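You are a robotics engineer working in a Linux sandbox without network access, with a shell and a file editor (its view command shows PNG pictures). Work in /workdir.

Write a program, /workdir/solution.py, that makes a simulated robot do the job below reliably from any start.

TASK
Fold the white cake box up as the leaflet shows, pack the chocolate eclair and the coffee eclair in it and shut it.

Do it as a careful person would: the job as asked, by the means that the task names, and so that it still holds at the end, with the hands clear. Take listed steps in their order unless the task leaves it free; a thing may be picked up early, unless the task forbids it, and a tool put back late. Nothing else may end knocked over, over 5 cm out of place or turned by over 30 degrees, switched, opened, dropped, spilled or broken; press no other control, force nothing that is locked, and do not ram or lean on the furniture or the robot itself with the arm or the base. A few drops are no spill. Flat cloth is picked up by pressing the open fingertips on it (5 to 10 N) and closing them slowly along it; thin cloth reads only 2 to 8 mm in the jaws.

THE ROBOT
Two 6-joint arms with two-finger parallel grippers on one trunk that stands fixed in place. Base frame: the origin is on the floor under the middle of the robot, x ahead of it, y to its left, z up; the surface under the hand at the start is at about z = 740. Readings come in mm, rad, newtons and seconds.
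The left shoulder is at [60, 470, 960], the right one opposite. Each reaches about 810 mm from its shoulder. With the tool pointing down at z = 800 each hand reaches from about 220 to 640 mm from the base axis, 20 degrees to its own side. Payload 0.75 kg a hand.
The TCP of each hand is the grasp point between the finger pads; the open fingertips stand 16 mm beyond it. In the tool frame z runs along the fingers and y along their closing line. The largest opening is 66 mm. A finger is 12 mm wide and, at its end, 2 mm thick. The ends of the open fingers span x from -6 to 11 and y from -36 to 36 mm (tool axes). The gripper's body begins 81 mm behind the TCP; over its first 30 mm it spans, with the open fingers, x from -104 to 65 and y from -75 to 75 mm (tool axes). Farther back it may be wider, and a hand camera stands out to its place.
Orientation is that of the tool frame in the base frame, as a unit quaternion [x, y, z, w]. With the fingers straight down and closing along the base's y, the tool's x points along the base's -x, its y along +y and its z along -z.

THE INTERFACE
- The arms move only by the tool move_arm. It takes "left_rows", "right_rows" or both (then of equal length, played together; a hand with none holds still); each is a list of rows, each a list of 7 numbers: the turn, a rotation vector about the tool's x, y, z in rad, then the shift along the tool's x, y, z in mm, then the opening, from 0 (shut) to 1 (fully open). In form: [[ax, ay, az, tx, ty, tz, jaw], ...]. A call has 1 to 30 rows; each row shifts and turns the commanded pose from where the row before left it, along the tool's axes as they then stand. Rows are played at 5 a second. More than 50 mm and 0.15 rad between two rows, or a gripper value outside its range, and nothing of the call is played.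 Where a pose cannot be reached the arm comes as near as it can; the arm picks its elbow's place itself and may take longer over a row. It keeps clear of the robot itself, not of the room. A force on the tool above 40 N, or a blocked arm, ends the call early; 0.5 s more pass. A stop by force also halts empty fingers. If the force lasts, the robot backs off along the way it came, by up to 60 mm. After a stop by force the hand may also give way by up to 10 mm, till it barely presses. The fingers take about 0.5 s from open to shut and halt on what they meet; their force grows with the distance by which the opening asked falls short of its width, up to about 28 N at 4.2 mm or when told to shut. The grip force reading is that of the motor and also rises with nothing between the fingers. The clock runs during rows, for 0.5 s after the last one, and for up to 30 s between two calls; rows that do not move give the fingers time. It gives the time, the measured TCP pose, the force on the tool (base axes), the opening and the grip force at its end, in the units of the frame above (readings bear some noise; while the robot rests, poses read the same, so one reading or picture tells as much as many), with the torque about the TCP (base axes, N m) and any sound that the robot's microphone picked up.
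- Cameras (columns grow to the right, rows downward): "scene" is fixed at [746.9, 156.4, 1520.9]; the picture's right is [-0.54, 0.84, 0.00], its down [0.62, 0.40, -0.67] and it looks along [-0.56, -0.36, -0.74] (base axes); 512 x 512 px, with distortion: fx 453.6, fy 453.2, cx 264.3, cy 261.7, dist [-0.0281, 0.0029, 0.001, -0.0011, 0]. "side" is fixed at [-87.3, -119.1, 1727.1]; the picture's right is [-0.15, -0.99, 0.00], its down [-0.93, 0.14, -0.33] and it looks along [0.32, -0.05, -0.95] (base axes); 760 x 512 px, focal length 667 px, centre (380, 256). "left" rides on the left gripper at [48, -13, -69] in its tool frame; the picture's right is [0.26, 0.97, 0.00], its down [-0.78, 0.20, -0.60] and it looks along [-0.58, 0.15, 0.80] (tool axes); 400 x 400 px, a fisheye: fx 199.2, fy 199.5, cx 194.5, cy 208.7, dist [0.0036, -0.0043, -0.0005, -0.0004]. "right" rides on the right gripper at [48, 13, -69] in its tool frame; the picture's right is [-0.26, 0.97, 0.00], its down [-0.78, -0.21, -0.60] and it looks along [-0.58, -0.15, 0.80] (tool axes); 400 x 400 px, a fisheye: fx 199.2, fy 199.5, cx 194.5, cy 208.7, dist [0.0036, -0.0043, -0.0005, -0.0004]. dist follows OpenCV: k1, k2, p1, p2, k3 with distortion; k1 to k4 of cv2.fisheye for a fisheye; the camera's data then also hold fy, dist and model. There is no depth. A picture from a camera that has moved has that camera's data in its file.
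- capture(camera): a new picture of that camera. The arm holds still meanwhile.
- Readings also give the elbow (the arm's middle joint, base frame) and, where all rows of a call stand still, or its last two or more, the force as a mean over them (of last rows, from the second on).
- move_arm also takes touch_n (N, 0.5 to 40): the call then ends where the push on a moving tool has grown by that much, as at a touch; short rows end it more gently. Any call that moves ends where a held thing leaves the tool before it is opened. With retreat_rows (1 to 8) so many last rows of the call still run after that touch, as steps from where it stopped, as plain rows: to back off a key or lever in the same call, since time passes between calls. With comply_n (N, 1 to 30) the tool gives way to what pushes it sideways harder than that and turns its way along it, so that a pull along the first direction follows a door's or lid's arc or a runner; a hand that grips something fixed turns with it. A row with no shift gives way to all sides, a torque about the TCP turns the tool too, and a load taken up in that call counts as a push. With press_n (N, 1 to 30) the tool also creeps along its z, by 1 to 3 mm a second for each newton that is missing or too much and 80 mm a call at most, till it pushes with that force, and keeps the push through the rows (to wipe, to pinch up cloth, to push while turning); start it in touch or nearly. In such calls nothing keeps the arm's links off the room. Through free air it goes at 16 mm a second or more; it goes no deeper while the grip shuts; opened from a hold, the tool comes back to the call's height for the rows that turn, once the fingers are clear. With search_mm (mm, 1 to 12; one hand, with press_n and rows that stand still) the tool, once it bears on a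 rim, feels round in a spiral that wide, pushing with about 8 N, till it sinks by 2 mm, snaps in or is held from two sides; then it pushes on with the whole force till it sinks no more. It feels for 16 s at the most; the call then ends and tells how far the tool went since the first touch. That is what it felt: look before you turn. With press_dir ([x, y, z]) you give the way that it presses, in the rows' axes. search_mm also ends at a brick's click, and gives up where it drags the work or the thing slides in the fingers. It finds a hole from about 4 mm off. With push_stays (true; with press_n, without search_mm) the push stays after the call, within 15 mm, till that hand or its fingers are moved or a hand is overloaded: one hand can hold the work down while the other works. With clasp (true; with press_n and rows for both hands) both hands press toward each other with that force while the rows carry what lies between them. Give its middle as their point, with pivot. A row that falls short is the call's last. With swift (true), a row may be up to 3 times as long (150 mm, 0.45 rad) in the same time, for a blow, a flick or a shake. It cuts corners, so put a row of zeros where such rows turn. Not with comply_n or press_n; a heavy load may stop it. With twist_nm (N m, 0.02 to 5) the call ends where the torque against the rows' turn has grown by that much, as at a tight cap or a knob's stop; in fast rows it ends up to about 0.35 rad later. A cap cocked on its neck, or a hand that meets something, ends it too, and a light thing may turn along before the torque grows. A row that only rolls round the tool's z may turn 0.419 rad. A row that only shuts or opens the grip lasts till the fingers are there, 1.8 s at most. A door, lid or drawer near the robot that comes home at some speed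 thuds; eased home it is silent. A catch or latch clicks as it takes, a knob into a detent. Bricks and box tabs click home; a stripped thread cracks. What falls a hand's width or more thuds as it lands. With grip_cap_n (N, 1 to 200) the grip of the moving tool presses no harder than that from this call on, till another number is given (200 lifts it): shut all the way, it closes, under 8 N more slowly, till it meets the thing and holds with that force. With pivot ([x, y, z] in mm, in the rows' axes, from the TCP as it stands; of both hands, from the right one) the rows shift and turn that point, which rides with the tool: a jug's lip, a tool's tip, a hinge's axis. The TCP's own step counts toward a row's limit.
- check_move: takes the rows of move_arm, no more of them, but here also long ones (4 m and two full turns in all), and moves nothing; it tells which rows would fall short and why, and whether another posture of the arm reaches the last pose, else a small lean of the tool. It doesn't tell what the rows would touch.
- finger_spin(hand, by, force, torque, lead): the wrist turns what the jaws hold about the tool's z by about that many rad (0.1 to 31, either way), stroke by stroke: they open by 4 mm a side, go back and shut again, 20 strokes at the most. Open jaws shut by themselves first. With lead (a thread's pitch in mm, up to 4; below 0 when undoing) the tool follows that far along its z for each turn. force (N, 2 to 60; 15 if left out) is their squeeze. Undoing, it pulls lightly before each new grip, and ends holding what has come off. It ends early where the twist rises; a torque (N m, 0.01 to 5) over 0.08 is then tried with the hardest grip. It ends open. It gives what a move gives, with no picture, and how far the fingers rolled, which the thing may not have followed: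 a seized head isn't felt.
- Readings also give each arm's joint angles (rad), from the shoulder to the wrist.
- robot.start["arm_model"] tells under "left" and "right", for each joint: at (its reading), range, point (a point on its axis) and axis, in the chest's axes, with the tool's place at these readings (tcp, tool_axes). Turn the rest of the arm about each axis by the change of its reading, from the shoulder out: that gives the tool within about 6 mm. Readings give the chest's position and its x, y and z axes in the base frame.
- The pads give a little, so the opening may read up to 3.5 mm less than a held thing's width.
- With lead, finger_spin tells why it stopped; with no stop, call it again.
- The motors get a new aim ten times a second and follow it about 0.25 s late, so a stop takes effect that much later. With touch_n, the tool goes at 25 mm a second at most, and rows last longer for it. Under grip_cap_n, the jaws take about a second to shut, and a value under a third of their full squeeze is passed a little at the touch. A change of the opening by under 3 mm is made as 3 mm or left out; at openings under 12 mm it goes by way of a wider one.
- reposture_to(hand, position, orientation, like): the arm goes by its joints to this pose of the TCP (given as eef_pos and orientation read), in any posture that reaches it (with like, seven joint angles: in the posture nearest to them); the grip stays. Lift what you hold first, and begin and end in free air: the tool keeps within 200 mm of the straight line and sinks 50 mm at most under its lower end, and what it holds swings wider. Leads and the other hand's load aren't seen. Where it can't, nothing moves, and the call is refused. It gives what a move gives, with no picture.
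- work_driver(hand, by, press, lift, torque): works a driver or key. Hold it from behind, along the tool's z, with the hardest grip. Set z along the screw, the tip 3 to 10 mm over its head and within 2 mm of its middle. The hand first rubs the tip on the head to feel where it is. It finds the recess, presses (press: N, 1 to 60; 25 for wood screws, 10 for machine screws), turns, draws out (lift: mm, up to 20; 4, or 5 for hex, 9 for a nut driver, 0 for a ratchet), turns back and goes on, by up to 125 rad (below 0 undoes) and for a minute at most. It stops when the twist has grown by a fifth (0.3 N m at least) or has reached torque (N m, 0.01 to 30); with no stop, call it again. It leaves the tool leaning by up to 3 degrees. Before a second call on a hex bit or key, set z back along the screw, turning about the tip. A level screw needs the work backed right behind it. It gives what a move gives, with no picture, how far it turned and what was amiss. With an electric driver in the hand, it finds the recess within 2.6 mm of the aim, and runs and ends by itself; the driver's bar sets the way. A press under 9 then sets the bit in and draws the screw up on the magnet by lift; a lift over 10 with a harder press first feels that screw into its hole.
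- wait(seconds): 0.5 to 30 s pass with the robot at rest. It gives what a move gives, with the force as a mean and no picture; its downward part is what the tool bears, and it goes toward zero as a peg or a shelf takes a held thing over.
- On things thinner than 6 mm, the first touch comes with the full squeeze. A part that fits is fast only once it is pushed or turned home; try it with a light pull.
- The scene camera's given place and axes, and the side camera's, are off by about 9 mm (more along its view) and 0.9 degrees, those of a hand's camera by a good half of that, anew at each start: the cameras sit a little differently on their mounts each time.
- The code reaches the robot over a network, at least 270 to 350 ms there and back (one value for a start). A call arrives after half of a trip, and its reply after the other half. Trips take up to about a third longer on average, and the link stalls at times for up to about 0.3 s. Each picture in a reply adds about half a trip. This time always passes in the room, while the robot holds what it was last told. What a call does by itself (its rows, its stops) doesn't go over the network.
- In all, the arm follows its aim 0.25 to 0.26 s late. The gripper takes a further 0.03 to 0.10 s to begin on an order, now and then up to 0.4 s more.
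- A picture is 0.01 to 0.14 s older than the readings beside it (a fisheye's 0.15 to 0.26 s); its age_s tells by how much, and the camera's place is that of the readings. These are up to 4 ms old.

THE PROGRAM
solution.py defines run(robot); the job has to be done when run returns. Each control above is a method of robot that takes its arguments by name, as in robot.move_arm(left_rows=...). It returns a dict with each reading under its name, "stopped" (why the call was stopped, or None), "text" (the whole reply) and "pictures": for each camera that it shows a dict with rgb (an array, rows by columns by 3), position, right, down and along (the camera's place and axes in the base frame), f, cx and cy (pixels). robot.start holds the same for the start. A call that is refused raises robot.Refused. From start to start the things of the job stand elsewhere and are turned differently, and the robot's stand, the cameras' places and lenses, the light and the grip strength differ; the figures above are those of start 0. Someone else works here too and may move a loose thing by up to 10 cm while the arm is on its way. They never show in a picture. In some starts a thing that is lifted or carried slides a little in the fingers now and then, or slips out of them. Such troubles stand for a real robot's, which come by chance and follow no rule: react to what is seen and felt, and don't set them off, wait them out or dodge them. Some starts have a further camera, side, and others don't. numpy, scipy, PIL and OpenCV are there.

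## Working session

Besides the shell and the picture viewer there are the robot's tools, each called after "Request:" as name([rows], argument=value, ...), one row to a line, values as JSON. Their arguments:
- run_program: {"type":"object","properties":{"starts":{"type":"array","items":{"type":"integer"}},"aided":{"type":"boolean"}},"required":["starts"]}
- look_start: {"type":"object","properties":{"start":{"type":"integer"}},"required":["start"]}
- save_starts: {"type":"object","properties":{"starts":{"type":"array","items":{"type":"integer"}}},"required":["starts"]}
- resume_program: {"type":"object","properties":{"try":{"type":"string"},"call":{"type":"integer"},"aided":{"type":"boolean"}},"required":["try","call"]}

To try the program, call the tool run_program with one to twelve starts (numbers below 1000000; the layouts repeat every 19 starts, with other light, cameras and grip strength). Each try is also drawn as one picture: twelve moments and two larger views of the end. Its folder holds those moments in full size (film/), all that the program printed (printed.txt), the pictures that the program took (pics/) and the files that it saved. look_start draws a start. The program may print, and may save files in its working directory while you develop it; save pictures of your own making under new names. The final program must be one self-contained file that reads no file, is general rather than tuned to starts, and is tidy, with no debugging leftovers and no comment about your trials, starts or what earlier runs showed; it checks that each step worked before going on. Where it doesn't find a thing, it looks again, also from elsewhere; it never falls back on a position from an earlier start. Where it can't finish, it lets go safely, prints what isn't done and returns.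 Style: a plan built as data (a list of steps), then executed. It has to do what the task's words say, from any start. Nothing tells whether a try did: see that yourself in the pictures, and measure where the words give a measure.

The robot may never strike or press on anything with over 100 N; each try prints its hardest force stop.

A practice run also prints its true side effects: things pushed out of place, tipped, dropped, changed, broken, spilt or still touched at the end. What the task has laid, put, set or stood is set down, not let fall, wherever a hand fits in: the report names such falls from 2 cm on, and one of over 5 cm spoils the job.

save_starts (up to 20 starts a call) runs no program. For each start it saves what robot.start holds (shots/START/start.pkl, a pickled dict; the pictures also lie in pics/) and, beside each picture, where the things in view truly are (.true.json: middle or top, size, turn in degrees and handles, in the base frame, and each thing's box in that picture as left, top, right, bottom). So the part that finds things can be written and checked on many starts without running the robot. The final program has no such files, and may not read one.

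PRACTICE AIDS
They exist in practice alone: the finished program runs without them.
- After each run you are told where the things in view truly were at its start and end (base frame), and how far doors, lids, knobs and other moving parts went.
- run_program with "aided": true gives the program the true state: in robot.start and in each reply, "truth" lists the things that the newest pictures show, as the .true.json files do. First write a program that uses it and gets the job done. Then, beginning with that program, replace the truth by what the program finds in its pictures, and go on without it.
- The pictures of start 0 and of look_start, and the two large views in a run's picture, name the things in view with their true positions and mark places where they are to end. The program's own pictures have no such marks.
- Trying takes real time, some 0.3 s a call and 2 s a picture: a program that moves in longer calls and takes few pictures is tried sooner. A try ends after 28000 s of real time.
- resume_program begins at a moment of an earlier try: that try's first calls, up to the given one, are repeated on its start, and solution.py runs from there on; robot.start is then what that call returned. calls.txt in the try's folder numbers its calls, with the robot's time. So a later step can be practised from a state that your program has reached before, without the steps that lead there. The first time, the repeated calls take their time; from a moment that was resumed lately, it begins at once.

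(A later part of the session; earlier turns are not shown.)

```bash
cd /workdir/dev; cat ops.py
```

```text
# ---------------------------------------------------------------- standing a wall up with one hand


class Wall:
    """A wall that the right hand folds up alone, one finger on the floor inside it and one outside.

    Its frame lies on the crease, with x outward. bend is how far the hand tilts with the wall in its jaws."""

    def __init__(self, name, u, v, heading, height, yaw, bend=None):
        self.name, self.height, self.yaw, self.bend = name, height, yaw, bend
        self.frame = pose(turn_z(heading), [u, v, 0])

    def astride(self, tilt, gap, inset, z=BOARD, jaws=None):
        """The inner finger stands inset before the crease, and the outer one gap from it, tilt degrees up."""
        T = self.frame @ by_finger(down(self.yaw, (tilt, 0)), (-inset, 0, z), np.sign(self.yaw), gap)
        return T, gap if jaws is None else jaws

    def gripped(self, tilt, radius, gap=0):
        """The wall is in the jaws, radius from the crease, and leans inward by tilt."""
        return self.frame @ pose(rot(-Y * np.radians(tilt)), Z * BOARD / 2) @ pose(down(self.yaw), Z * radius), gap

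    def squeezed(self, angle, squeeze=2.0):
        """The inner finger stands well inside, and the outer one bends the wall over to the angle."""
        c, s = np.cos(np.radians(angle)), np.sin(np.radians(angle))
        x, z = 46 + 31 * c + 1.5 * s, 31 * s - 1.5 * c - 1.5
        return self.astride(np.degrees(np.arctan2(z, x)), np.hypot(x, z), 46, jaws=np.hypot(x, z) - squeeze)

    def lookout(self):
        return self.astride(0, 60, 20)[0]

    def poses(self):
        goals = [self.astride(-3, min(SPAN, self.height + 17), 11), self.astride(20, 50, 4), self.astride(42, 45, 3)]
        if self.bend:
            goals += [self.gripped(0, 12), self.gripped(self.bend, 18)]
        return [("right", T) for T, _ in goals]


def land(bench, wall, tilt, gap, inset, push, z=BOARD):
    bench.move("right", wall.astride(tilt, gap, inset, 60), rest=0)
    bench.move("right", wall.astride(tilt, gap, inset, z + 9), step=14)
    bench.settle("right")
    bench.move("right", wall.astride(tilt, gap, inset, z), step=3, rest=0)
    bench.bear("right", -push * Z, rest=3)


def let_wall_go(bench, wall, tilt, gap, inset):
    here = bench.where("right")
    bench.bear("right", 0 * Z)
    bench.move("right", here, here, wall.astride(tilt, gap, inset, 5), wall.astride(0, gap, inset, 25), rest=0)


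def lift_edge(bench, wall, angle, attempt):
    """Slides the outer finger up to the flat wall's edge, squeezes and tilts the hand, which starts the crease."""
    wide = min(SPAN, wall.height + 17)
    inset, jaws = wide - wall.height, wall.height + 4
    tilt = (-2.1, -2.9, -1.3)[attempt % 3] + 0.6 * min(angle, 3)
    top = 34 if wall.name == "top" else 26
    bench.box.expect(wall.name, 12, 10)
    land(bench, wall, -6, wide, inset - 7, 4, 0.105 * wide)
    bench.move("right", wall.astride(-6, wide, inset + 3, 0.105 * wide), step=2)
    bench.move("right", wall.astride(tilt, wide, inset + 3), turn=0.03, rest=0)
    bench.bear("right", -19 * Z - 4 * wall.frame[:3, 0], rest=3)
    bench.move("right", wall.astride(tilt, wide - 3, inset + 1, jaws=jaws), rest=4, grip_cap_n=12)
    bench.move("right", wall.astride(19, wide - 5, inset, jaws=jaws), turn=0.05, rest=8)
    bench.move("right", wall.astride(top, wide - 7, inset - 1, jaws=jaws - 3), turn=0.04, rest=18)
    let_wall_go(bench, wall, top, wide, inset - 4)


def lift_further(bench, wall, angle):
    """With the inner finger in the crease, swings the wall higher by its edge."""
    inset, tilt, rest, cap, push = (6, 26, 14, 10, 17) if angle < 13 else (4, 42, 28, 12, 14)
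    gap = inset + wall.height * np.cos(np.radians(angle)) + (1.5 - 0.087 * wall.height) * np.sin(np.radians(angle))
    wide = min(SPAN, gap + 12)
    bench.box.expect(wall.name, angle + 12, 12)
    land(bench, wall, 0, wide, inset, push)
    bench.move("right", wall.astride(0, gap, inset, jaws=gap - 9), rest=5, grip_cap_n=cap)
    gap = bench.arms["right"].width + 1.5 - inset
    bench.move("right", wall.astride(tilt, gap, 3, jaws=gap - 9), turn=0.05, rest=rest)
    let_wall_go(bench, wall, tilt, wide, 3)


def bend_in_jaws(bench, wall, angle):
    """Shuts the jaws on the half-raised wall and holds it beyond upright, since card springs back."""
    gap = wall.height * np.cos(np.radians(min(angle, 80))) + 14
    bench.box.expect(wall.name, 0.6 * (88 + wall.bend), 14)
    bench.move("right", wall.astride(0, gap, 3, 60), rest=0)
    bench.move("right", wall.astride(0, gap, 3, 9), step=14)
    bench.move("right", wall.astride(0, 3, 3, 11, jaws=0), step=1.5, rest=3, grip_cap_n=28)
    radius = max(18.0, bench.arms["right"].tip()[2, 3] - TABLE)
    bench.bear("right", -3 * Z)
    bench.trace("right", [wall.gripped(tilt, radius) for tilt in (*np.arange(0, wall.bend, 3.5), wall.bend)], rest=2)
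    bench.wait(9)
    bench.bear("right", 0 * Z)
    bench.move("right", *[wall.gripped(tilt, radius) for tilt in np.linspace(wall.bend, 0, 9)])
    bench.move("right", wall.gripped(0, radius, 30), wall.gripped(0, 70, 30), rest=0)


def bend_flat(bench, wall):
    """Lays the wall nearly flat on the panel it hangs on, so that it springs back to upright."""
    bench.box.expect(wall.name, 88, 12)
    bench.move("right", wall.astride(15, SPAN, 36, 60), rest=0)
    bench.move("right", wall.astride(15, SPAN, 36, 12), step=14)
    bench.settle("right")
    bench.move("right", wall.astride(15, SPAN, 46, 10), wall.astride(15, SPAN, 46), step=4, rest=0)
    bench.bear("right", -22 * Z, rest=3)
    bench.move("right", wall.astride(20, 62, 46), rest=0, grip_cap_n=28)
    bench.trace("right", [wall.squeezed(angle) for angle in range(80, 169, 4)], rest=3)
    bench.wait(8)
    bench.move("right", *[wall.squeezed(angle, 0) for angle in range(168, 100, -12)], rest=0)
    here = bench.where("right")
    bench.bear("right", 0 * Z)
    bench.move("right", here, here, wall.astride(25, SPAN, 46, 8), wall.astride(15, SPAN, 46, 70), rest=0)


def raise_wall(bench, attempt, wall):
    """One stage of standing a wall up, chosen by how far up it is."""
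    bench.park("left")
    bench.inspect("right", wall.lookout(), SPAN)
    angle = max(0.0, bench.box.angles[wall.name])
    if angle < 10.5:
        lift_edge(bench, wall, angle, attempt)
    elif angle < 39:
        lift_further(bench, wall, angle)
    elif angle > 58 and "wing" in wall.name:
        bend_flat(bench, wall)
    else:
        bend_in_jaws(bench, wall, angle)
    bench.inspect("right", wall.lookout(), SPAN)


# ---------------------------------------------------------------- the ears


class Ear:
    """An ear of a standing side wall, swung inward between the half-open fingers of one hand."""

    def __init__(self, name, hand, lean, gap):
        self.name, self.hand, self.lean, self.gap = name, hand, lean, gap
        self.corner = np.array([1 if "far" in name else -1, 1 if "front" in name else -1, 0])

    def axes(self, angle):
        """The ear's direction from its crease, and the way it is pushed."""
        c, s = np.cos(np.radians(angle)), np.sin(np.radians(angle))
        return self.corner * [-s, c, 0], self.corner * [-c, -s, 0]

    def forked(self, angle, z=17.0, play=0.0, splay=1.8):
        along, push = self.axes(angle)
        R = down(self.corner[0] * self.corner[1] * (angle - 90), self.lean)
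        point = self.corner * [81.5 + splay, 83.3, 0] + Z * z + 44 * along - (BOARD / 2 + play) * push
        return by_finger(R, point, -np.sign(R[:, 1] @ push), self.gap), self.gap

    def prodded(self, angle, z=32.0, play=0.0):
        along, push = self.axes(angle)
        return pose(down(0, (0, 18)), self.corner * [82.5, 83.3, 0] + Z * z + 40 * along - (9 + play) * push), 0

    def poses(self):
        return [(self.hand, self.forked(angle)[0]) for angle in (0, 45, 90, 132)]


def fold_ear(bench, attempt, ear):
    hand, loose = ear.hand, ear.gap / 2
    bench.inspect(hand, ear.forked(0)[0], ear.gap)
    first = float(np.clip(bench.box.angles[ear.name], 0, 80))
    bench.box.expect(ear.name, 74, 25)
    splay = 47 * np.cos(np.radians(bench.box.angles[ear.name.split()[0] + " side"]))
    bench.move(hand, ear.forked(first, 87, loose - BOARD / 2, splay), rest=0)
    bench.move(hand, ear.forked(first, 58, loose - BOARD / 2, splay), step=14)
    bench.settle(hand)
    bench.move(hand, ear.forked(first, 40, loose - BOARD / 2, splay), ear.forked(first, 17, loose / 2), step=8)
    bench.trace(hand, [ear.forked(angle) for angle in np.arange(first, 136, 3)])
    bench.wait(8)
    bench.trace(hand, [ear.forked(angle, 17, loose * min(1, (135 - angle) / 30)) for angle in range(135, 80, -6)])
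    bench.move(hand, ear.forked(81, 75, loose), step=14, rest=0)
    bench.inspect(hand, ear.forked(90)[0])


def overfold_ears(bench, attempt, ears):
    """Bends the back ears far in, so that they stand square and leave the back wall room."""
    bench.inspect("right", ears[0].prodded(70)[0], 0)
    for ear in ears:
        bench.box.expect(ear.name, 90, 6)
        bench.move("right", ear.prodded(66, 100, 5), rest=0)
        bench.move("right", ear.prodded(66, 32, 5), step=14)
        bench.trace("right", [ear.prodded(angle) for angle in range(70, 156, 5)], rest=25)
        bench.trace("right", [ear.prodded(angle) for angle in range(150, 69, -10)])
        bench.move("right", ear.prodded(70, 100), rest=0)
    bench.inspect("right", ears[-1].prodded(70)[0])


# ---------------------------------------------------------------- the front wall


def scoop(v, z):
    """The left hand's lower finger, aslant, at a point before the front wall."""
    return by_finger(down(0, (0, -45)), (-10, v, z), 1, SPAN), SPAN


def on_front(angle, radius):
    c, s = np.cos(np.radians(angle)), np.sin(np.radians(angle))
    return scoop(86.6 + radius * c + 1.5 * s, 1.5 + radius * s)


def raise_front(bench, attempt):
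    """Slides a finger under the raised inner wall and swings the front wall up."""
    bench.inspect("left", scoop(192, 0)[0], SPAN)
    bench.box.expect("front", 40, 14)
    bench.move("left", scoop(196, 12), step=14)
    bench.settle("left")
    bench.move("left", scoop(188, 4), scoop(148, 4), step=3, rest=2)
    bench.trace("left", [on_front(angle, 60 - 0.16 * angle) for angle in range(3, 93, 2)], rest=3)
    bench.wait(8)
    bench.trace("left", [on_front(angle, 45) for angle in range(90, 40, -6)], rest=0)
    bench.move("left", scoop(150, 35), scoop(185, 45), step=8, rest=0)
    bench.inspect("left", rolling(160, 0, 30, 48, 0)[0], 48)


def rolling(v, z, tilt, gap, lean):
    """The left hand's upper finger at a point of the roll; the lower one stays outside the front wall."""
    return by_finger(down(0, (lean, -tilt)), (-15, v, z), -1, gap), gap


ROLL = [(100, 80, 30, 48, 0), (66, 78, 28, 48, 0), (50, 56, 22, 46, 5), (52, 38, 18, 38, 10), (60, 26, 14, 29, 14),
        (70, 20, 10, 18, 18), (77, 18, 6, 11, 22)]
PINCH = pose(down(0, (27, 0)), [-22, 82.5, 15])


def on_roll(u, v, z, lean=(-18, 20)):
    return pose(down(-90, lean), [u, v, z]), 0


def press_roll(bench, u, v, lean, force):
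    bench.move("right", on_roll(u, v, 68, lean), step=12, grip_cap_n=200)
    bench.settle("right")
    bench.move("right", on_roll(u, v, 54, lean), step=2.5, rest=0)
    bench.bear("right", -force * Z, rest=16)
    bench.bear("right", 0 * Z, rest=3)
    bench.move("right", on_roll(u, v, 75, lean), step=12, rest=0)


def roll_front(bench, attempt):
    """Rolls the inner wall over the ears, pinches it to the front wall and presses its tabs into their slots."""
    bench.inspect("left", rolling(160, 0, 30, 48, 0)[0], 48)
    _, v, z = apply(panel_poses(bench.box.angles)["inner"], [0, 188.5, 0])
    v = max(v + 12, 125.0)
    bench.move("left", rolling(v + 5, z + 25, 30, 48, 0), rolling(v, max(z - 11, 66.0), 30, 48, 0), step=10)
    bench.settle("left")
    for name, angle, doubt in (("front", 80, 20), ("top", 50, 3), ("inner", 120, 20)):
        bench.box.expect(name, angle, doubt)
    bench.seen_from = None
    for key in ROLL:
        bench.follow("left", bench.arms["left"].course([bench.world(rolling(*key))], 2, 0.02), grip_cap_n=200)
    bench.move("left", (PINCH, 8), step=2, turn=0.03, rest=4)
    for name in ("far side", "near side", "far front ear", "near front ear", "front"):
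        bench.box.expect(name, 89, 3)
    bench.box.expect("top", 60, 1)
    bench.box.expect("inner", 120, 1)
    bench.bear("right", 0 * Z, rest=2)
    bench.holder = None
    bench.move("right", shifted(bench.where("right"), [0, -20, 70]), rest=0)
    clicks = bench.clicks
    for v in (80, 78, 82):
        bench.move("right", on_roll(60, 50, 110), rest=3)
        bench.observe("right")
        press_roll(bench, 60, v, (-18, 20), 29)
        if bench.clicks > clicks:
            break
    bench.move("right", on_roll(30, -40, HOVER), rest=0)
    bench.move("left", (bench.where("left"), 30), rest=3)
    bench.park("left")
    for name, angle, doubt in (("front", 89, 15), ("top", 82, 1), ("inner", 98, 15)):
        bench.box.expect(name, angle, doubt)
    bench.inspect("right", on_roll(0, 80, 0, (0, -4))[0], 0)
    if bench.box.angles["front"] > 80:
        press_roll(bench, 0, 80, (0, -4), 27)
        bench.box.expect("front", 89, 15)
        bench.inspect("right", on_roll(0, 80, 0, (0, -4))[0])


# ---------------------------------------------------------------- the back wall and the lid


def lid_point(back, lid, length, off):
    """A point so far along the lid from its crease, and so far off its outer face."""
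    return apply(panel_poses({"back": back, "lid": lid})["lid"], [0, -135.5 - length, -off])


def behind_lid(back, lid, length, tilt, off, gap=0):
    """The right hand's upper fingertip at a point of the lid's outer face."""
    return by_finger(down(0, (0, tilt)), lid_point(back, lid, length, off), 1, gap), gap


def lid_course(keys, gap, step):
    course = []
    for a, b in zip(np.array(keys, float), np.array(keys[1:], float)):
        distance, angle = apart(behind_lid(*a, gap)[0], behind_lid(*b, gap)[0])
        count = int(max(distance / step, angle / 0.05, 1))
        course += [behind_lid(*(a + (b - a) * k / count), gap) for k in range(1, count + 1)]
    return course


def on_flap(lift, flap, gap, off=0.0):
    """The lid's flap is between the jaws, with the lid lifted by so many degrees."""
    frame = panel_poses({"back": 0.45 * lift, "lid": 0.55 * lift, "flap": flap})["flap"]
    return frame @ pose(rot(X * np.pi / 2) @ down(), [0, -313.1 - off, BOARD / 2]), gap


def from_behind(v, z, tilt=50, gap=0):
    return pose(down(0, (0, tilt)), [0, v, z]), gap


def lift_lid(bench, attempt):
    """Lifts the lid by its flap till it stays off the table, so that a finger fits under it."""
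    flap = bench.box.angles["flap"]
    bench.inspect("right", on_flap(0, 80, 0)[0], 30)
    first = max(0.0, bench.box.angles["back"] + bench.box.angles["lid"])
    bench.box.expect("back", 11, 8)
    bench.box.expect("lid", 6, 8)
    bench.move("right", on_flap(first, flap, 30, 60), rest=0)
    bench.move("right", on_flap(first, flap, 30), step=14)
    bench.settle("right")
    bench.move("right", on_flap(first, flap, 0), rest=3, grip_cap_n=20)
    bench.trace("right", [on_flap(lift, flap, 0) for lift in np.arange(first, 49, 2.5)], rest=30)
    bench.trace("right", [on_flap(lift, flap, 0) for lift in range(45, 20, -3)])
    bench.move("right", on_flap(20, flap, 30), on_flap(20, flap, 30, 60), rest=0)
    bench.inspect("right", from_behind(-340, 0, 20)[0])


BACK_UP = [(3, 7, 128, 50, 2), (25, 25, 115, 62, 2), (45, 28, 70, 62, 2), (70, 28, 40, 60, 2), (92, 32, 30, 55, 1)]


def raise_back(bench, attempt):
    """Pushes the back wall upright from under the lid."""
    bench.inspect("right", from_behind(-340, 0, 20)[0], 0)
    bench.box.expect("back", 42, 12)
    bench.box.expect("lid", 9, 8)
    bench.move("right", from_behind(-330, 12), rest=0, grip_cap_n=200)
    bench.move("right", from_behind(-262, 12), step=10, rest=0)
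    bench.trace("right", lid_course(BACK_UP, 0, 3.5), rest=2)
    bench.wait(8)
    bench.trace("right", lid_course([BACK_UP[-1], (45, 15, 40, 58, 6)], 0, 6), rest=0)
    bench.move("right", from_behind(-300, 80), rest=0)
    bench.inspect("right", from_behind(-300, 0, 20)[0])


def on_corner(lid):
    """The right hand spans the back edge: one finger behind the upright back wall, one on the lid."""
    low, high = np.array([0, -88.3, 42]), lid_point(90, lid, 48, 0)
    _, v, z = high - low
    return pose(down(0, (0, np.degrees(np.arctan2(z, v)))), (low + high) / 2), np.hypot(v, z)


def shoehorn(v, z):
    """The left hand's fingers as a ramp for the flap, their inner corner at a point."""
    return pose(down(90, (0, -17)), [0, v + 4.6, z - 1.4]), 56


BACKSTOP = pose(down(90, (0, -35)), [0, 90, 43])


def shut_lid(bench, attempt):
    """Swings the lid over against the left hand's backing, tucks the flap in and presses the lid home."""
    bench.park("left")
    bench.inspect("right", from_behind(-300, 0, 20)[0], 64)
    bench.inspect("left", shifted(BACKSTOP, 25 * Y), 56)
    bench.move("left", (shifted(BACKSTOP, [0, 25, 40]), 56), shifted(BACKSTOP, 10 * Y), step=12)
    bench.settle("left")
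    bench.move("left", BACKSTOP, step=3)
    back, lid, flap = (bench.box.angles[name] for name in ("back", "lid", "flap"))
    length = next((l for l in range(50, 120, 5) if lid_point(back, lid, l, 18)[2] > 61), 120)
    keys = [(back, lid, length, 60, 18), (back + 3, lid, length, 60, 2), (max(70, back + 6), lid + 8, 40, 55, 2),
            (91, lid + 14, 36, 46, 1), (91, 56, 44, 38, 1), (91, 66, 50, 31, 1)]
    start, gap = behind_lid(*keys[0], 64)
    for name, angle, doubt in (("back", 60, 20), ("lid", 50, 25)):
        bench.box.expect(name, angle, doubt)
    bench.move("right", (shifted(start, [0, -300 - start[1, 3], 25]), gap), rest=0)
    bench.move("right", start, step=14)
    bench.trace("right", lid_course(keys, 64, 2.5), rest=2)
    bench.move("right", on_corner(67), step=2, turn=0.02, rest=3, grip_cap_n=200)
    bench.move("left", shifted(BACKSTOP, [0, 30, 10]), shoehorn(112, 80), step=12)
    bench.settle("left")
    bench.bear("left", -6 * Y)
    bench.move("left", shoehorn(95, 77), shoehorn(82, 68), shoehorn(69, 62), step=3, rest=2)

    def together(lids, vs, zs):
        bench.play({"left": [bench.world(shoehorn(v, z)) for v, z in zip(vs, zs)],
                    "right": [bench.world(on_corner(angle)) for angle in lids]}, rest=2)

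    together(np.linspace(67, 70, 4), [69] * 4, np.linspace(62, 55, 4))
    bench.bear("right", -10 * Z + 3 * Y)
    lids = np.linspace(70, 84, 18)
    together(lids, np.maximum(69, 69 + 1.2 * (lids - 77)), [55] * len(lids))
    bench.bear("left", 0 * Z)
    bench.move("left", shoehorn(100, 66), step=4)
    bench.bear("right", 0 * Z, rest=2)
    bench.move("right", shifted(bench.where("right"), [0, -10, 40]), step=5, rest=0)
    bench.move("right", shifted(bench.where("right"), [0, -120, 40]), rest=0)
    bench.move("left", shoehorn(170, 100), rest=0)
    for name, angle, doubt in (("back", 88, 16), ("lid", 88, 28), ("flap", 88, 3)):
        bench.box.expect(name, angle, doubt)
    for hand in HANDS:
        bench.park(hand)
    bench.wait(5)
    bench.inspect("left", pose(down(-90, (0, -20)), [0, 150, 0]))
    bench.park("left")


# ---------------------------------------------------------------- the eclairs

SLOTS = [np.array([u, -8.0, BOARD]) for u in (28, -28)]
ECLAIR_GAP = 46.0


def in_box(bench, place):
    """Whether an eclair at this place lies on the box's floor, clear of where the wings and the flap go."""
    corners = apply(inv(on_table(bench.box.place)) @ on_table(place), list(product((-14, 14), (-50, 50), [0])))
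    return bool(np.all(np.abs(corners[:, 0]) < 75) and np.all(np.abs(corners[:, 1] + 6) < 76))


def count_packed(bench):
    """Looks into the box and notes the eclairs that lie in it."""
    bench.seen_from = None
    bench.inspect("left", pose(down(-90, (0, -12)), [0, 70, 0]), SPAN)
    view, bench.packed = bench.view("left"), []
    for _ in range(2):
        place, likeness = find_eclair([view], bench.box.place, (64, 48), bench.packed)
        if likeness > 0.4 and in_box(bench, place):
            bench.packed.append(place)


def find_loose_eclair(bench):
    """Looks for an eclair outside the box: over the tray first, then farther round."""
    for offset, reach in (((0, 0), 120), ((0, -130), 130), ((0, 130), 130), ((90, 0), 130), ((0, -260), 130)):
        centre = bench.tray[:2] + offset
        above = pose(down(-60), [max(centre[0] - 20, 260), centre[1], TABLE + 150])
        bench.travel("left", above, SPAN, HOVER, rest=3)
        place, likeness = find_eclair([bench.view("left")], centre, (reach, reach), bench.packed)
        if likeness > 0.35:
            return place
    raise Blocked("no loose eclair is in sight")


def choose_grasp(bench, place):
    """The hand's pose in the eclair's frame, and the eclair's pose in the box, that suit the arm best."""
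    B = on_table(bench.box.place)
    taken = [apply(inv(B), [*packed[:2], TABLE])[0] for packed in bench.packed]
    slots = [max(SLOTS, key=lambda slot: abs(slot[0] - taken[0]))] if taken else SLOTS

    def cost(choice):
        grasp, slot = choice
        u, v, z = apply(slot @ grasp, HAND_POINTS).T
        walls = np.max([z - 54, np.min([78 - np.abs(u), 76 - v, v + 82], 0), v - 92], 0).min()
        pick = on_table(place) @ grasp
        return (bench.strain("left", pick) + bench.strain("left", B @ slot @ grasp) + lack(walls, 8)
                + lack(bench.room(apply(pick, HAND_POINTS))[0], 20) + 4 * grasp[0, 2] ** 2 + grasp[1, 2] ** 2)

    grasps = [pose(down(yaw, lean), Z * (5 + 0.3 * abs(lean[0])))
              for yaw in (90, -90) for lean in product(range(-18, 19, 6), range(-30, 31, 6))]
    return min(product(grasps, [pose(turn_z(yaw), slot) for slot in slots for yaw in (0, 180)]), key=cost)


def pack_eclair(bench, attempt):
    """Takes one eclair gently by its sides and sets it down in the box."""
    arm = bench.arms["left"]
    bench.park("right")
    place = find_loose_eclair(bench)
    for _ in range(3):
        grasp, slot = choose_grasp(bench, place)
        bench.travel("left", at_height(on_table(place) @ grasp, TABLE + 90), ECLAIR_GAP + 8, HOVER, rest=3)
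        seen, likeness = find_eclair([bench.view("left")], place, (24, 24), bench.packed)
        if likeness < 0.35:
            raise Blocked("the eclair is no longer there")
        seen[2] = place[2] + (seen[2] - place[2] + 90) % 180 - 90
        moved, place = np.linalg.norm(seen - place), seen
        if moved < 12:
            break
    on_tray = np.all(np.abs(apply(inv(on_table(bench.tray)), [*place[:2], TABLE])[:2]) < TRAY_HALF)
    pick = shifted(on_table(place) @ grasp, Z * (4 if on_tray else 0))
    bench.go("left", (shifted(pick, 35 * Z), ECLAIR_GAP + 8), step=14)
    bench.settle("left")
    bench.go("left", pick, step=6)
    bench.settle("left")
    bench.go("left", (pick, 0), rest=8, grip_cap_n=4)
    if not 18 < arm.width < 40:
        raise Blocked("the jaws missed the eclair")
    put = slot @ grasp
    bench.go("left", shifted(pick, 72 * Z), step=10, rest=0, patience=0)
    bench.travel("left", bench.world(shifted(put, 70 * Z)), height=0)
    bench.move("left", shifted(put, 20 * Z), step=10, patience=0)
    bench.settle("left")
    bench.move("left", shifted(put, 1 * Z), step=4, rest=2, patience=0)
    bench.move("left", (bench.where("left"), ECLAIR_GAP), rest=4)
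    bench.move("left", shifted(put, 70 * Z), step=10, rest=0)
    count_packed(bench)
```

```bash
cd /workdir/dev; cat job.py plan.py
```

```text
# ---------------------------------------------------------------- the workplace

PARK = {"left": pose(down(), [280, 470, 1000]), "right": pose(down(), [280, -470, 1000])}
LOOKOUTS = [PARK, {"left": pose(down(-40), [300, 250, 1020]), "right": pose(down(30), [300, -260, 1020])},
            {"left": pose(down(-90), [400, 330, 1040]), "right": pose(down(90), [380, -480, 1040])}]
# Views of the flat blank: the point looked at, the hand's yaw and lean, and the camera's distance.
CALIBRATION_VIEWS = {
    "right": [((60, -30), 0, (-25, 10), 290), ((20, -20), 50, (-10, 10), 300), ((20, -110), -40, (-15, 10), 250),
              ((0, -120), 90, (0, 25), 250), ((70, -90), 0, (10, 0), 200), ((20, 70), -80, (0, 10), 250)],
    "left": [((0, 110), -90, (0, -5), 290), ((20, 90), -45, (-10, -20), 260), ((0, 110), -125, (10, -10), 270),
             ((0, 70), -90, (15, -30), 230), ((40, 110), -10, (-10, -25), 240), ((0, 30), 60, (0, -25), 250)]}
# Outermost points of a hand, from its fingertips: fingers, rail, the two cameras and the wrist.
HAND_POINTS = np.array([(x, sign * y, z) for sign in (1, -1) for x, y, z in [
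    (0, 26, 0), (-21, 43, -45), (14, 43, -45), (-28, 75, -97), (28, 75, -97), (-60, 24, -97), (-85, 24, -97),
    (-108, 24, -97), (61, 28, -82), (-108, 24, -140), (-45, 45, -230), (45, 45, -230)]], float)
USUAL_PLACE = np.array([385.0, -190.0, 0.0])
HOVER = 115.0
UNSURE = 8.0


def lack(margin, wanted):
    """0 with the wanted margin to spare, 1 with none, and more beyond."""
    return (max(0.0, wanted - margin) / wanted) ** 2


class Bench(Rig):
    """The robot at the table, with what it knows of the box, the leaflet and the tray."""

    def __init__(self, robot):
        super().__init__(robot)
        self.fixed = {name: camera_pose(picture) for name, picture in robot.start["pictures"].items()
                      if name not in HANDS}
        self.box = self.leaflet = self.tray = self.holder = self.seen_from = None
        self.calibrated, self.packed = False, []

    # Looking

    def view(self, camera, doubt=None):
        picture = self.call("capture", camera=camera)["pictures"][camera]
        if camera in HANDS:
            view = View(picture, self.arms[camera].camera(), doubt or (0.003, 1.0))
        else:
            view = View(picture, self.fixed[camera], doubt or (0.002, 2.0))
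        if self.leaflet is not None:
            view.white *= 1 - view.cover(leaflet_faces(self.leaflet))
        if self.tray is not None:
            view.white *= 1 - view.cover(tray_faces(self.tray))
        return view

    def observe(self, *hands):
        """Updates the belief about the box from these hands' cameras and the fixed ones."""
        views = [self.view(camera) for camera in (*hands, *self.fixed)]
        watch = [name for name, doubt in self.box.doubts.items() if doubt >= UNSURE]
        for reach in (24.0, 130.0):
            box = deepcopy(self.box)
            if track_box([copy(view) for view in views], box, watch, reach):
                box.doubts = {name: min(doubt, 3.0) for name, doubt in box.doubts.items()}
                self.box = box
                return views
        raise Blocked("the box is not where it was expected")

    def inspect(self, hand, T, gap=None):
        """Hovers over a pose in the box frame and looks at the box from there."""
        arm = self.arms[hand]
        for _ in range(3):
            goal = arm.within_reach(self.world(at_height(T, self.headroom(hand))))
            distance, angle = apart(goal, arm.aim)
            if self.seen_from == hand and distance < 20 and angle < 0.3:
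                return
            self.travel(hand, goal, gap, self.headroom(hand), rest=3)
            self.observe(hand)
            self.seen_from = hand

    # Moving in the box frame

    def world(self, stop):
        B = on_table(self.box.place)
        return (B @ stop[0], stop[1]) if isinstance(stop, tuple) else B @ stop

    def where(self, hand):
        return inv(on_table(self.box.place)) @ self.arms[hand].aim

    def move(self, hand, *stops, **options):
        self.seen_from = None
        self.go(hand, *map(self.world, stops), **options)

    def trace(self, hand, course, **options):
        self.seen_from = None
        self.play({hand: [self.world(goal) for goal in course]}, **options)

    def bear(self, hand, force, rest=None):
        """Sets the hand's push (box frame), and lets it build up or fade for so many rows."""
        self.arms[hand].push = turn_z(self.box.place[2]) @ force
        if rest:
            self.go(hand, self.arms[hand].aim, rest=rest)

    def headroom(self, hand):
        """How high the fingertips travel; the right hand's way leads over the lid."""
        if self.box is None or hand == "left":
            return HOVER
        return max(HOVER, self.box.rim()[:, 2].max() - TABLE + 45)

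    def park(self, hand):
        if self.holder and self.holder[0] == hand:
            self.bear(hand, 0 * Z, rest=2)
            self.holder = None
        if apart(self.arms[hand].aim, PARK[hand])[0] > 15 or self.arms[hand].adrift:
            self.travel(hand, PARK[hand], SPAN, self.headroom(hand))

    def hold(self, holder):
        """Pins the box's floor to the table with the open fingertips of one hand; None lets it go."""
        if self.holder is holder:
            return
        if self.holder:
            self.park(self.holder[0])
        if holder:
            hand, T = holder
            self.park(other(hand))
            self.inspect(hand, T, 50)
            self.move(hand, (at_height(T, 13), 50), step=18, rest=0)
            self.move(hand, T, step=4, rest=0)
            self.holder = holder
            self.bear(hand, -19 * Z, rest=3)

    def back_off(self):
        """Takes the pushes off, opens the jaws a little and draws both hands away."""
        self.holder = None
        for hand, arm in self.arms.items():
            arm.push, arm.trim = 0 * Z, np.zeros(6)
            if arm.aim[2, 3] < TABLE + self.headroom(hand) - 5:
                here = arm.within_reach(arm.tip())
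                self.go(hand, (here, min(SPAN, arm.width + 12)), rest=4)
                self.go(hand, arm.within_reach(here @ pose(p=[0, 0, -50])), step=12)
            self.park(hand)

    # Choosing where the box lies

    def room(self, points):
        """How far the nearest of the points stays from the leaflet and from the tray with its eclairs."""
        x, y, z = apply(inv(on_table(self.leaflet)), points).T
        board = np.max([LEAFLET_LEAN * z - x, np.abs(y) - LEAFLET_HALF, z - LEAFLET_TOP], 0)
        x, y, z = apply(inv(on_table(self.tray)), points).T
        tray = np.max([np.abs(x) - TRAY_HALF[0], np.abs(y) - TRAY_HALF[1], z - 27], 0)
        return board.min(), tray.min()

    def strain(self, hand, T):
        """How ill a pose suits an arm: by its reach, its joints' ranges, its own stand and its wrist's dead point."""
        arm = self.arms[hand]
        q, reach = arm.joints_for(T), REACH - np.linalg.norm(arm.stretch(T))
        if q is None:
            return 10 + max(0.0, -reach)
        C = forward(hand, q)
        stand = apply(C, [0, 0, -94])[0] - 238 - 20 * abs(C[0, 1]) + 0.4 * max(0.0, C[2, 3] - TABLE - 30)
        return max(lack(reach, 25), lack(stand, 16), lack(np.degrees(np.minimum(q - Q_LOW, Q_HIGH - q).min()) - 2, 8),
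                   0.8 * lack(np.degrees(abs(q[4])), 18))

    def trouble(self, place, poses, rim=np.zeros((1, 3))):
        """How ill a place of the box suits some poses of the hands and the box's rim (both in the box frame)."""
        B = on_table(place)
        points = np.concatenate([apply(B @ T, HAND_POINTS) for _, T in poses])
        parts = [self.strain(hand, B @ T) for hand, T in poses]
        parts += [lack(min(self.room(points)), 18), lack(min(self.room(apply(B, rim))) - 3, 14)]
        return max(parts) + 0.2 * np.mean(parts)

    def best_place(self, poses, next_poses, rim):
        def cost(place):
            now = self.trouble(place, poses, rim)
            usual = (((place - USUAL_PLACE) / [250, 300, 60]) ** 2).sum()
            return now + usual + 0.2 * (min(1.5, self.trouble(place, next_poses, rim)) if now < 2 else 1.5)

        places = np.array(list(product(range(345, 440, 15), range(-320, -90, 22), range(-24, 19, 6))), float)
        place = min(places, key=cost)
        return min(place + np.array(list(product((-6, 0, 6), (-9, 0, 9), (-2.5, 0, 2.5)))), key=cost)

    def make_room(self, poses, next_poses):
        """Moves the box, if the hands could not well take these poses where it lies."""
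        rim = apply(inv(on_table(self.box.place)), self.box.rim())[::3]
        if self.trouble(self.box.place, poses) < 0.45:
            return
        place = self.best_place(poses, next_poses or poses, rim)
        for _ in range(3):
            if self.trouble(self.box.place, poses) < max(0.45, self.trouble(place, poses) + 0.3):
                return
            self.hold(None)
            self.park("left")
            (self.carry if self.box.angles["far side"] > 70 else self.drag)(on_table(place))

    def drag(self, goal):
        """Slides the blank along the table under the fingertips."""
        grip = pose(down(), [0, -50, BOARD])
        self.inspect("right", grip, SPAN)
        self.move("right", (grip, SPAN), step=12, rest=0)
        self.bear("right", -12 * Z, rest=2)
        self.go("right", goal @ grip, step=8, turn=0.03, rest=2)
        self.box.place = place_of(self.arms["right"].tip() @ inv(grip))
        self.bear("right", 0 * Z, rest=1)
        self.inspect("right", grip)

    def carry(self, goal):
        """Slides the box along the table by its far side wall."""
        grip = pose(down(90), [82.5, 0, 28])
        self.inspect("right", grip, 30)
        self.move("right", (at_height(grip, 70), 30), rest=0)
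        self.move("right", grip, step=14)
        self.settle("right")
        self.move("right", (grip, 0), rest=4, grip_cap_n=20)
        self.go("right", goal @ grip, step=10, turn=0.04, rest=2)
        self.settle("right")
        self.box.place = place_of(self.arms["right"].tip() @ inv(grip))
        self.go("right", (goal @ grip, 30), rest=2)
        self.inspect("right", grip)


def other(hand):
    return HANDS[1 - HANDS.index(hand)]


# ---------------------------------------------------------------- finding the things and calibrating


def sight_blank(view, place, reach):
    """Finds the flat blank in one view: its place as seen, the camera in the box frame and the information on that."""
    box = Box(place)
    shift_box([view], box, reach, max(reach / 6, min(reach / 3, 12.0)))
    information = fit_box([view], box, (12, 6, 3, 2), play=(60.0, 60.0, 10.0))
    good, bad = agreement([view], box)
    if good > 60 and bad < 0.12 * good:
        return box.place, inv(view.T @ on_table(box.place)), information
    return None


def look_round(bench):
    """Finds the blank, the leaflet and the tray from afar; returns the fixed cameras' poses in the box frame."""
    for lookout in LOOKOUTS:
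        bench.box = bench.leaflet = bench.tray = None
        for hand in HANDS:
            bench.travel(hand, lookout[hand], SPAN, rest=3)
        views = {name: bench.view(name, (0.08, 20.0) if name in HANDS else (0.02, 10.0))
                 for name in (*bench.fixed, *HANDS)}
        sightings = {name: sight_blank(view, USUAL_PLACE, 230.0) for name, view in views.items()}
        sightings = {name: sighting for name, sighting in sightings.items() if sighting}
        if not sightings:
            continue
        bench.box = Box(next(iter(sightings.values()))[0])
        for name, (_, camera, _) in sightings.items():
            views[name].T = inv(on_table(bench.box.place) @ camera)
        seated = [views[name] for name in sightings]
        (bench.leaflet, leaflet), (bench.tray, tray) = find_leaflet(seated, bench.box), find_tray(seated, bench.box)
        if leaflet > 30 and tray > 0.25:
            return {name: sightings[name][1] for name in bench.fixed if name in sightings}
    raise Blocked("the blank, the leaflet or the tray is not in sight")


def calibration_pose(bench, hand, point, yaw, lean, distance):
    """The pose nearest to the wanted one that the arm takes easily, well clear of the leaflet."""
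    R, camera = down(yaw, lean), inv(TIP) @ MOUNT[hand]
    T = pose(R, apply(on_table(bench.box.place), [*point, 0]) - R @ apply(camera, Z * distance))
    T = at_height(T, max(T[2, 3], TABLE + 80))
    for shift in sorted(product(range(-180, 121, 12), range(-240, 241, 20), (0, 25, 50)), key=np.linalg.norm):
        if bench.strain(hand, shifted(T, shift)) < 0.3 and bench.room(apply(shifted(T, shift), HAND_POINTS))[0] > 45:
            return shifted(T, shift)
    return PARK[hand]


def survey(bench):
    """Finds the things, and calibrates both arms and all cameras on the flat blank."""
    fixed = look_round(bench)
    mounts, shots = {}, []
    for hand in HANDS[::-1]:
        for way in CALIBRATION_VIEWS[hand]:
            bench.travel(hand, calibration_pose(bench, hand, *way), SPAN, 75, rest=3)
            shots.append((hand, bench.arms[hand].q, bench.view(hand, (0.08, 20.0))))
        bench.park(hand)
        mounts[hand] = fit_mount(hand, [view.picture for name, _, view in shots if name == hand])
    arms, place = {hand: (np.zeros(6), MOUNT[hand] @ twist(mounts[hand][0])) for hand in HANDS}, bench.box.place
    for reach in (70.0, 24.0, 12.0):
        sightings = []
        for hand, q, view in shots:
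            view.T = inv(forward(hand, q + arms[hand][0]) @ arms[hand][1])
            sighting = sight_blank(view, place, reach)
            sightings += [(hand, q, *sighting[1:])] if sighting else []
        if len({hand for hand, *_ in sightings}) < 2:
            raise Blocked("a hand's camera did not see the blank")
        arms, place = calibrate(mounts, sightings, place)
    if min(sum(name == hand for name, *_ in sightings) for hand in HANDS) < 4:
        raise Blocked("a hand's camera saw too little of the blank")
    for hand, arm in bench.arms.items():
        arm.offsets, arm.mount = arms[hand]
        arm.rebase()
    change = on_table(place) @ inv(on_table(bench.box.place))
    bench.leaflet, bench.tray = (place_of(change @ on_table(thing)) for thing in (bench.leaflet, bench.tray))
    bench.fixed = {name: on_table(place) @ camera for name, camera in fixed.items()}
    bench.box = Box(place)
    bench.observe()
    if np.linalg.norm(bench.box.place - place) > 6:
        raise Blocked("the blank was moved meanwhile")
    bench.calibrated = True


# ---------------------------------------------------------------- the plan

# act(bench, attempt, *things) makes one attempt, and done(bench) judges it by what was last seen. poses are
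# those that the hands must be able to take (box frame); holder is the hand that pins the box down meanwhile.
Step = namedtuple("Step", "words act things done poses holder tries")


def at_least(**angles):
    return lambda bench: all(bench.box.angles[name.replace("_", " ")] >= angle for name, angle in angles.items())


def stands(name, angle):
    return lambda bench: bench.box.angles[name] >= angle


def holds(count):
    return lambda bench: len(bench.packed) >= count


def is_shut(bench):
    return bench.box.angles["back"] > 80 and bench.box.angles["back"] + bench.box.angles["lid"] > 174


def taking(hand, *goals):
    return [(hand, goal[0] if isinstance(goal, tuple) else goal) for goal in goals]


def build_plan():
    """The leaflet's steps in their order, with the packing before the last."""
    left_ahead = ("left", pose(down(90, (5, -35)), [0, 60, BOARD]))
    left_inside = ("left", pose(down(90, (5, -33)), [0, 22, BOARD]))
    right_upright = ("right", pose(down(90, (0, 15)), [0, -30, BOARD]))
    right_leaning = ("right", pose(down(-90, (0, 25)), [0, -10, BOARD]))
    sides = [Wall("far side", 81.5, 0, 0, 49, 90, 55), Wall("near side", -81.5, 0, 180, 49, -90, 55)]
    inner = Wall("top", 0, 135.6, 90, 53, -90)
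    wings = [Wall("far wing", 77.2, -232, 0, 40, 90, 25), Wall("near wing", -77.2, -232, 180, 40, -90, 25)]
    flap = Wall("flap", 0, -299.1, -90, 40, 90, 12)
    back_ears = [Ear(f"{side} back ear", "right", (0, 10), 14) for side in SIDES]
    front_ears = [Ear("far front ear", "left", (12, -32), 25), Ear("near front ear", "left", (0, -30), 25)]

    scooping = taking("left", scoop(196, 4), scoop(148, 4), on_front(92, 45))
    roll = taking("left", *[rolling(*key) for key in ROLL[1:]], PINCH) + taking("right", on_roll(60, 80, 54))
    lifting = taking("right", on_flap(0, 59, 0), on_flap(48, 59, 0), from_behind(-330, 12),
                     *[behind_lid(*key) for key in BACK_UP[1:]])
    packing = taking("left", *[pose(down(90, (0, -24)), slot + 6 * Z) for slot in SLOTS])
    shutting = taking("left", BACKSTOP, shoehorn(69, 55)) + taking("right", behind_lid(42, 9, 50, 60, 18, 64), on_corner(84))
    finishing = lifting + packing + shutting

    return [
        Step("find the things and calibrate", lambda bench, _: survey(bench), (), lambda bench: bench.calibrated,
             [], None, 3),
        *[Step(f"stand the {wall.name} wall up", raise_wall, (wall,), stands(wall.name, 72), wall.poses(), None, 12)
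          for wall in sides],
        *[Step(f"fold the {ear.name} in", fold_ear, (ear,), stands(ear.name, 55), ear.poses(), holder, 3)
          for ears, holder in ((back_ears, left_ahead), (front_ears, right_upright)) for ear in ears],
        Step("lift the inner wall's edge", raise_wall, (inner,), stands("top", 24), inner.poses(), None, 10),
        Step("raise the front wall", raise_front, (), stands("front", 28), scooping, right_leaning, 3),
        Step("roll the inner wall into its slots", roll_front, (), stands("front", 82), roll, right_leaning, 3),
        *[Step(f"stand the lid's {wall.name} up", raise_wall, (wall,), stands(wall.name, 86), wall.poses(), None, 14)
          for wall in wings],
        Step("stand the lid's flap up", raise_wall, (flap,), stands("flap", 51), flap.poses(), None, 12),
        Step("set the back ears square", overfold_ears, (back_ears,), at_least(far_back_ear=80, near_back_ear=80),
             finishing, left_inside, 2),
        Step("lift the lid off the table", lift_lid, (),
             lambda bench: bench.box.angles["back"] + bench.box.angles["lid"] > 11, finishing, left_inside, 3),
        Step("raise the back wall", raise_back, (), stands("back", 30), finishing, left_inside, 3),
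        Step("pack the first eclair", pack_eclair, (), holds(1), packing, None, 5),
        Step("pack the second eclair", pack_eclair, (), holds(2), packing, None, 5),
        Step("shut the lid", shut_lid, (), is_shut, shutting, None, 3),
    ]


def needs(step):
    return step.poses + ([step.holder] if step.holder else [])


def perform(bench, step, following):
    """Attempts a step till it is seen to be done; False if it never is."""
    for attempt in range(step.tries):
        try:
            if step.poses:
                bench.make_room(needs(step), needs(following))
            bench.hold(step.holder)
            step.act(bench, attempt, *step.things)
        except Blocked as reason:
            print(f"{step.words}: {reason}")
            if not recover(bench):
                continue
        if step.done(bench):
            return True
    return False


def recover(bench):
    """Draws both hands clear and looks at the box afresh; False if that fails too."""
    for _ in range(3):
        try:
            bench.back_off()
            if bench.calibrated:
                bench.observe(*HANDS)
            return True
        except Blocked:
            pass
    return False


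def run(robot):
    bench, plan = Bench(robot), build_plan()
    for index, step in enumerate(plan):
        if not perform(bench, step, plan[min(index + 1, len(plan) - 1)]):
            recover(bench)
            print("Not done:", "; ".join(step.words for step in plan[index:]))
            return
    print("The box is folded, packed and shut.")
```

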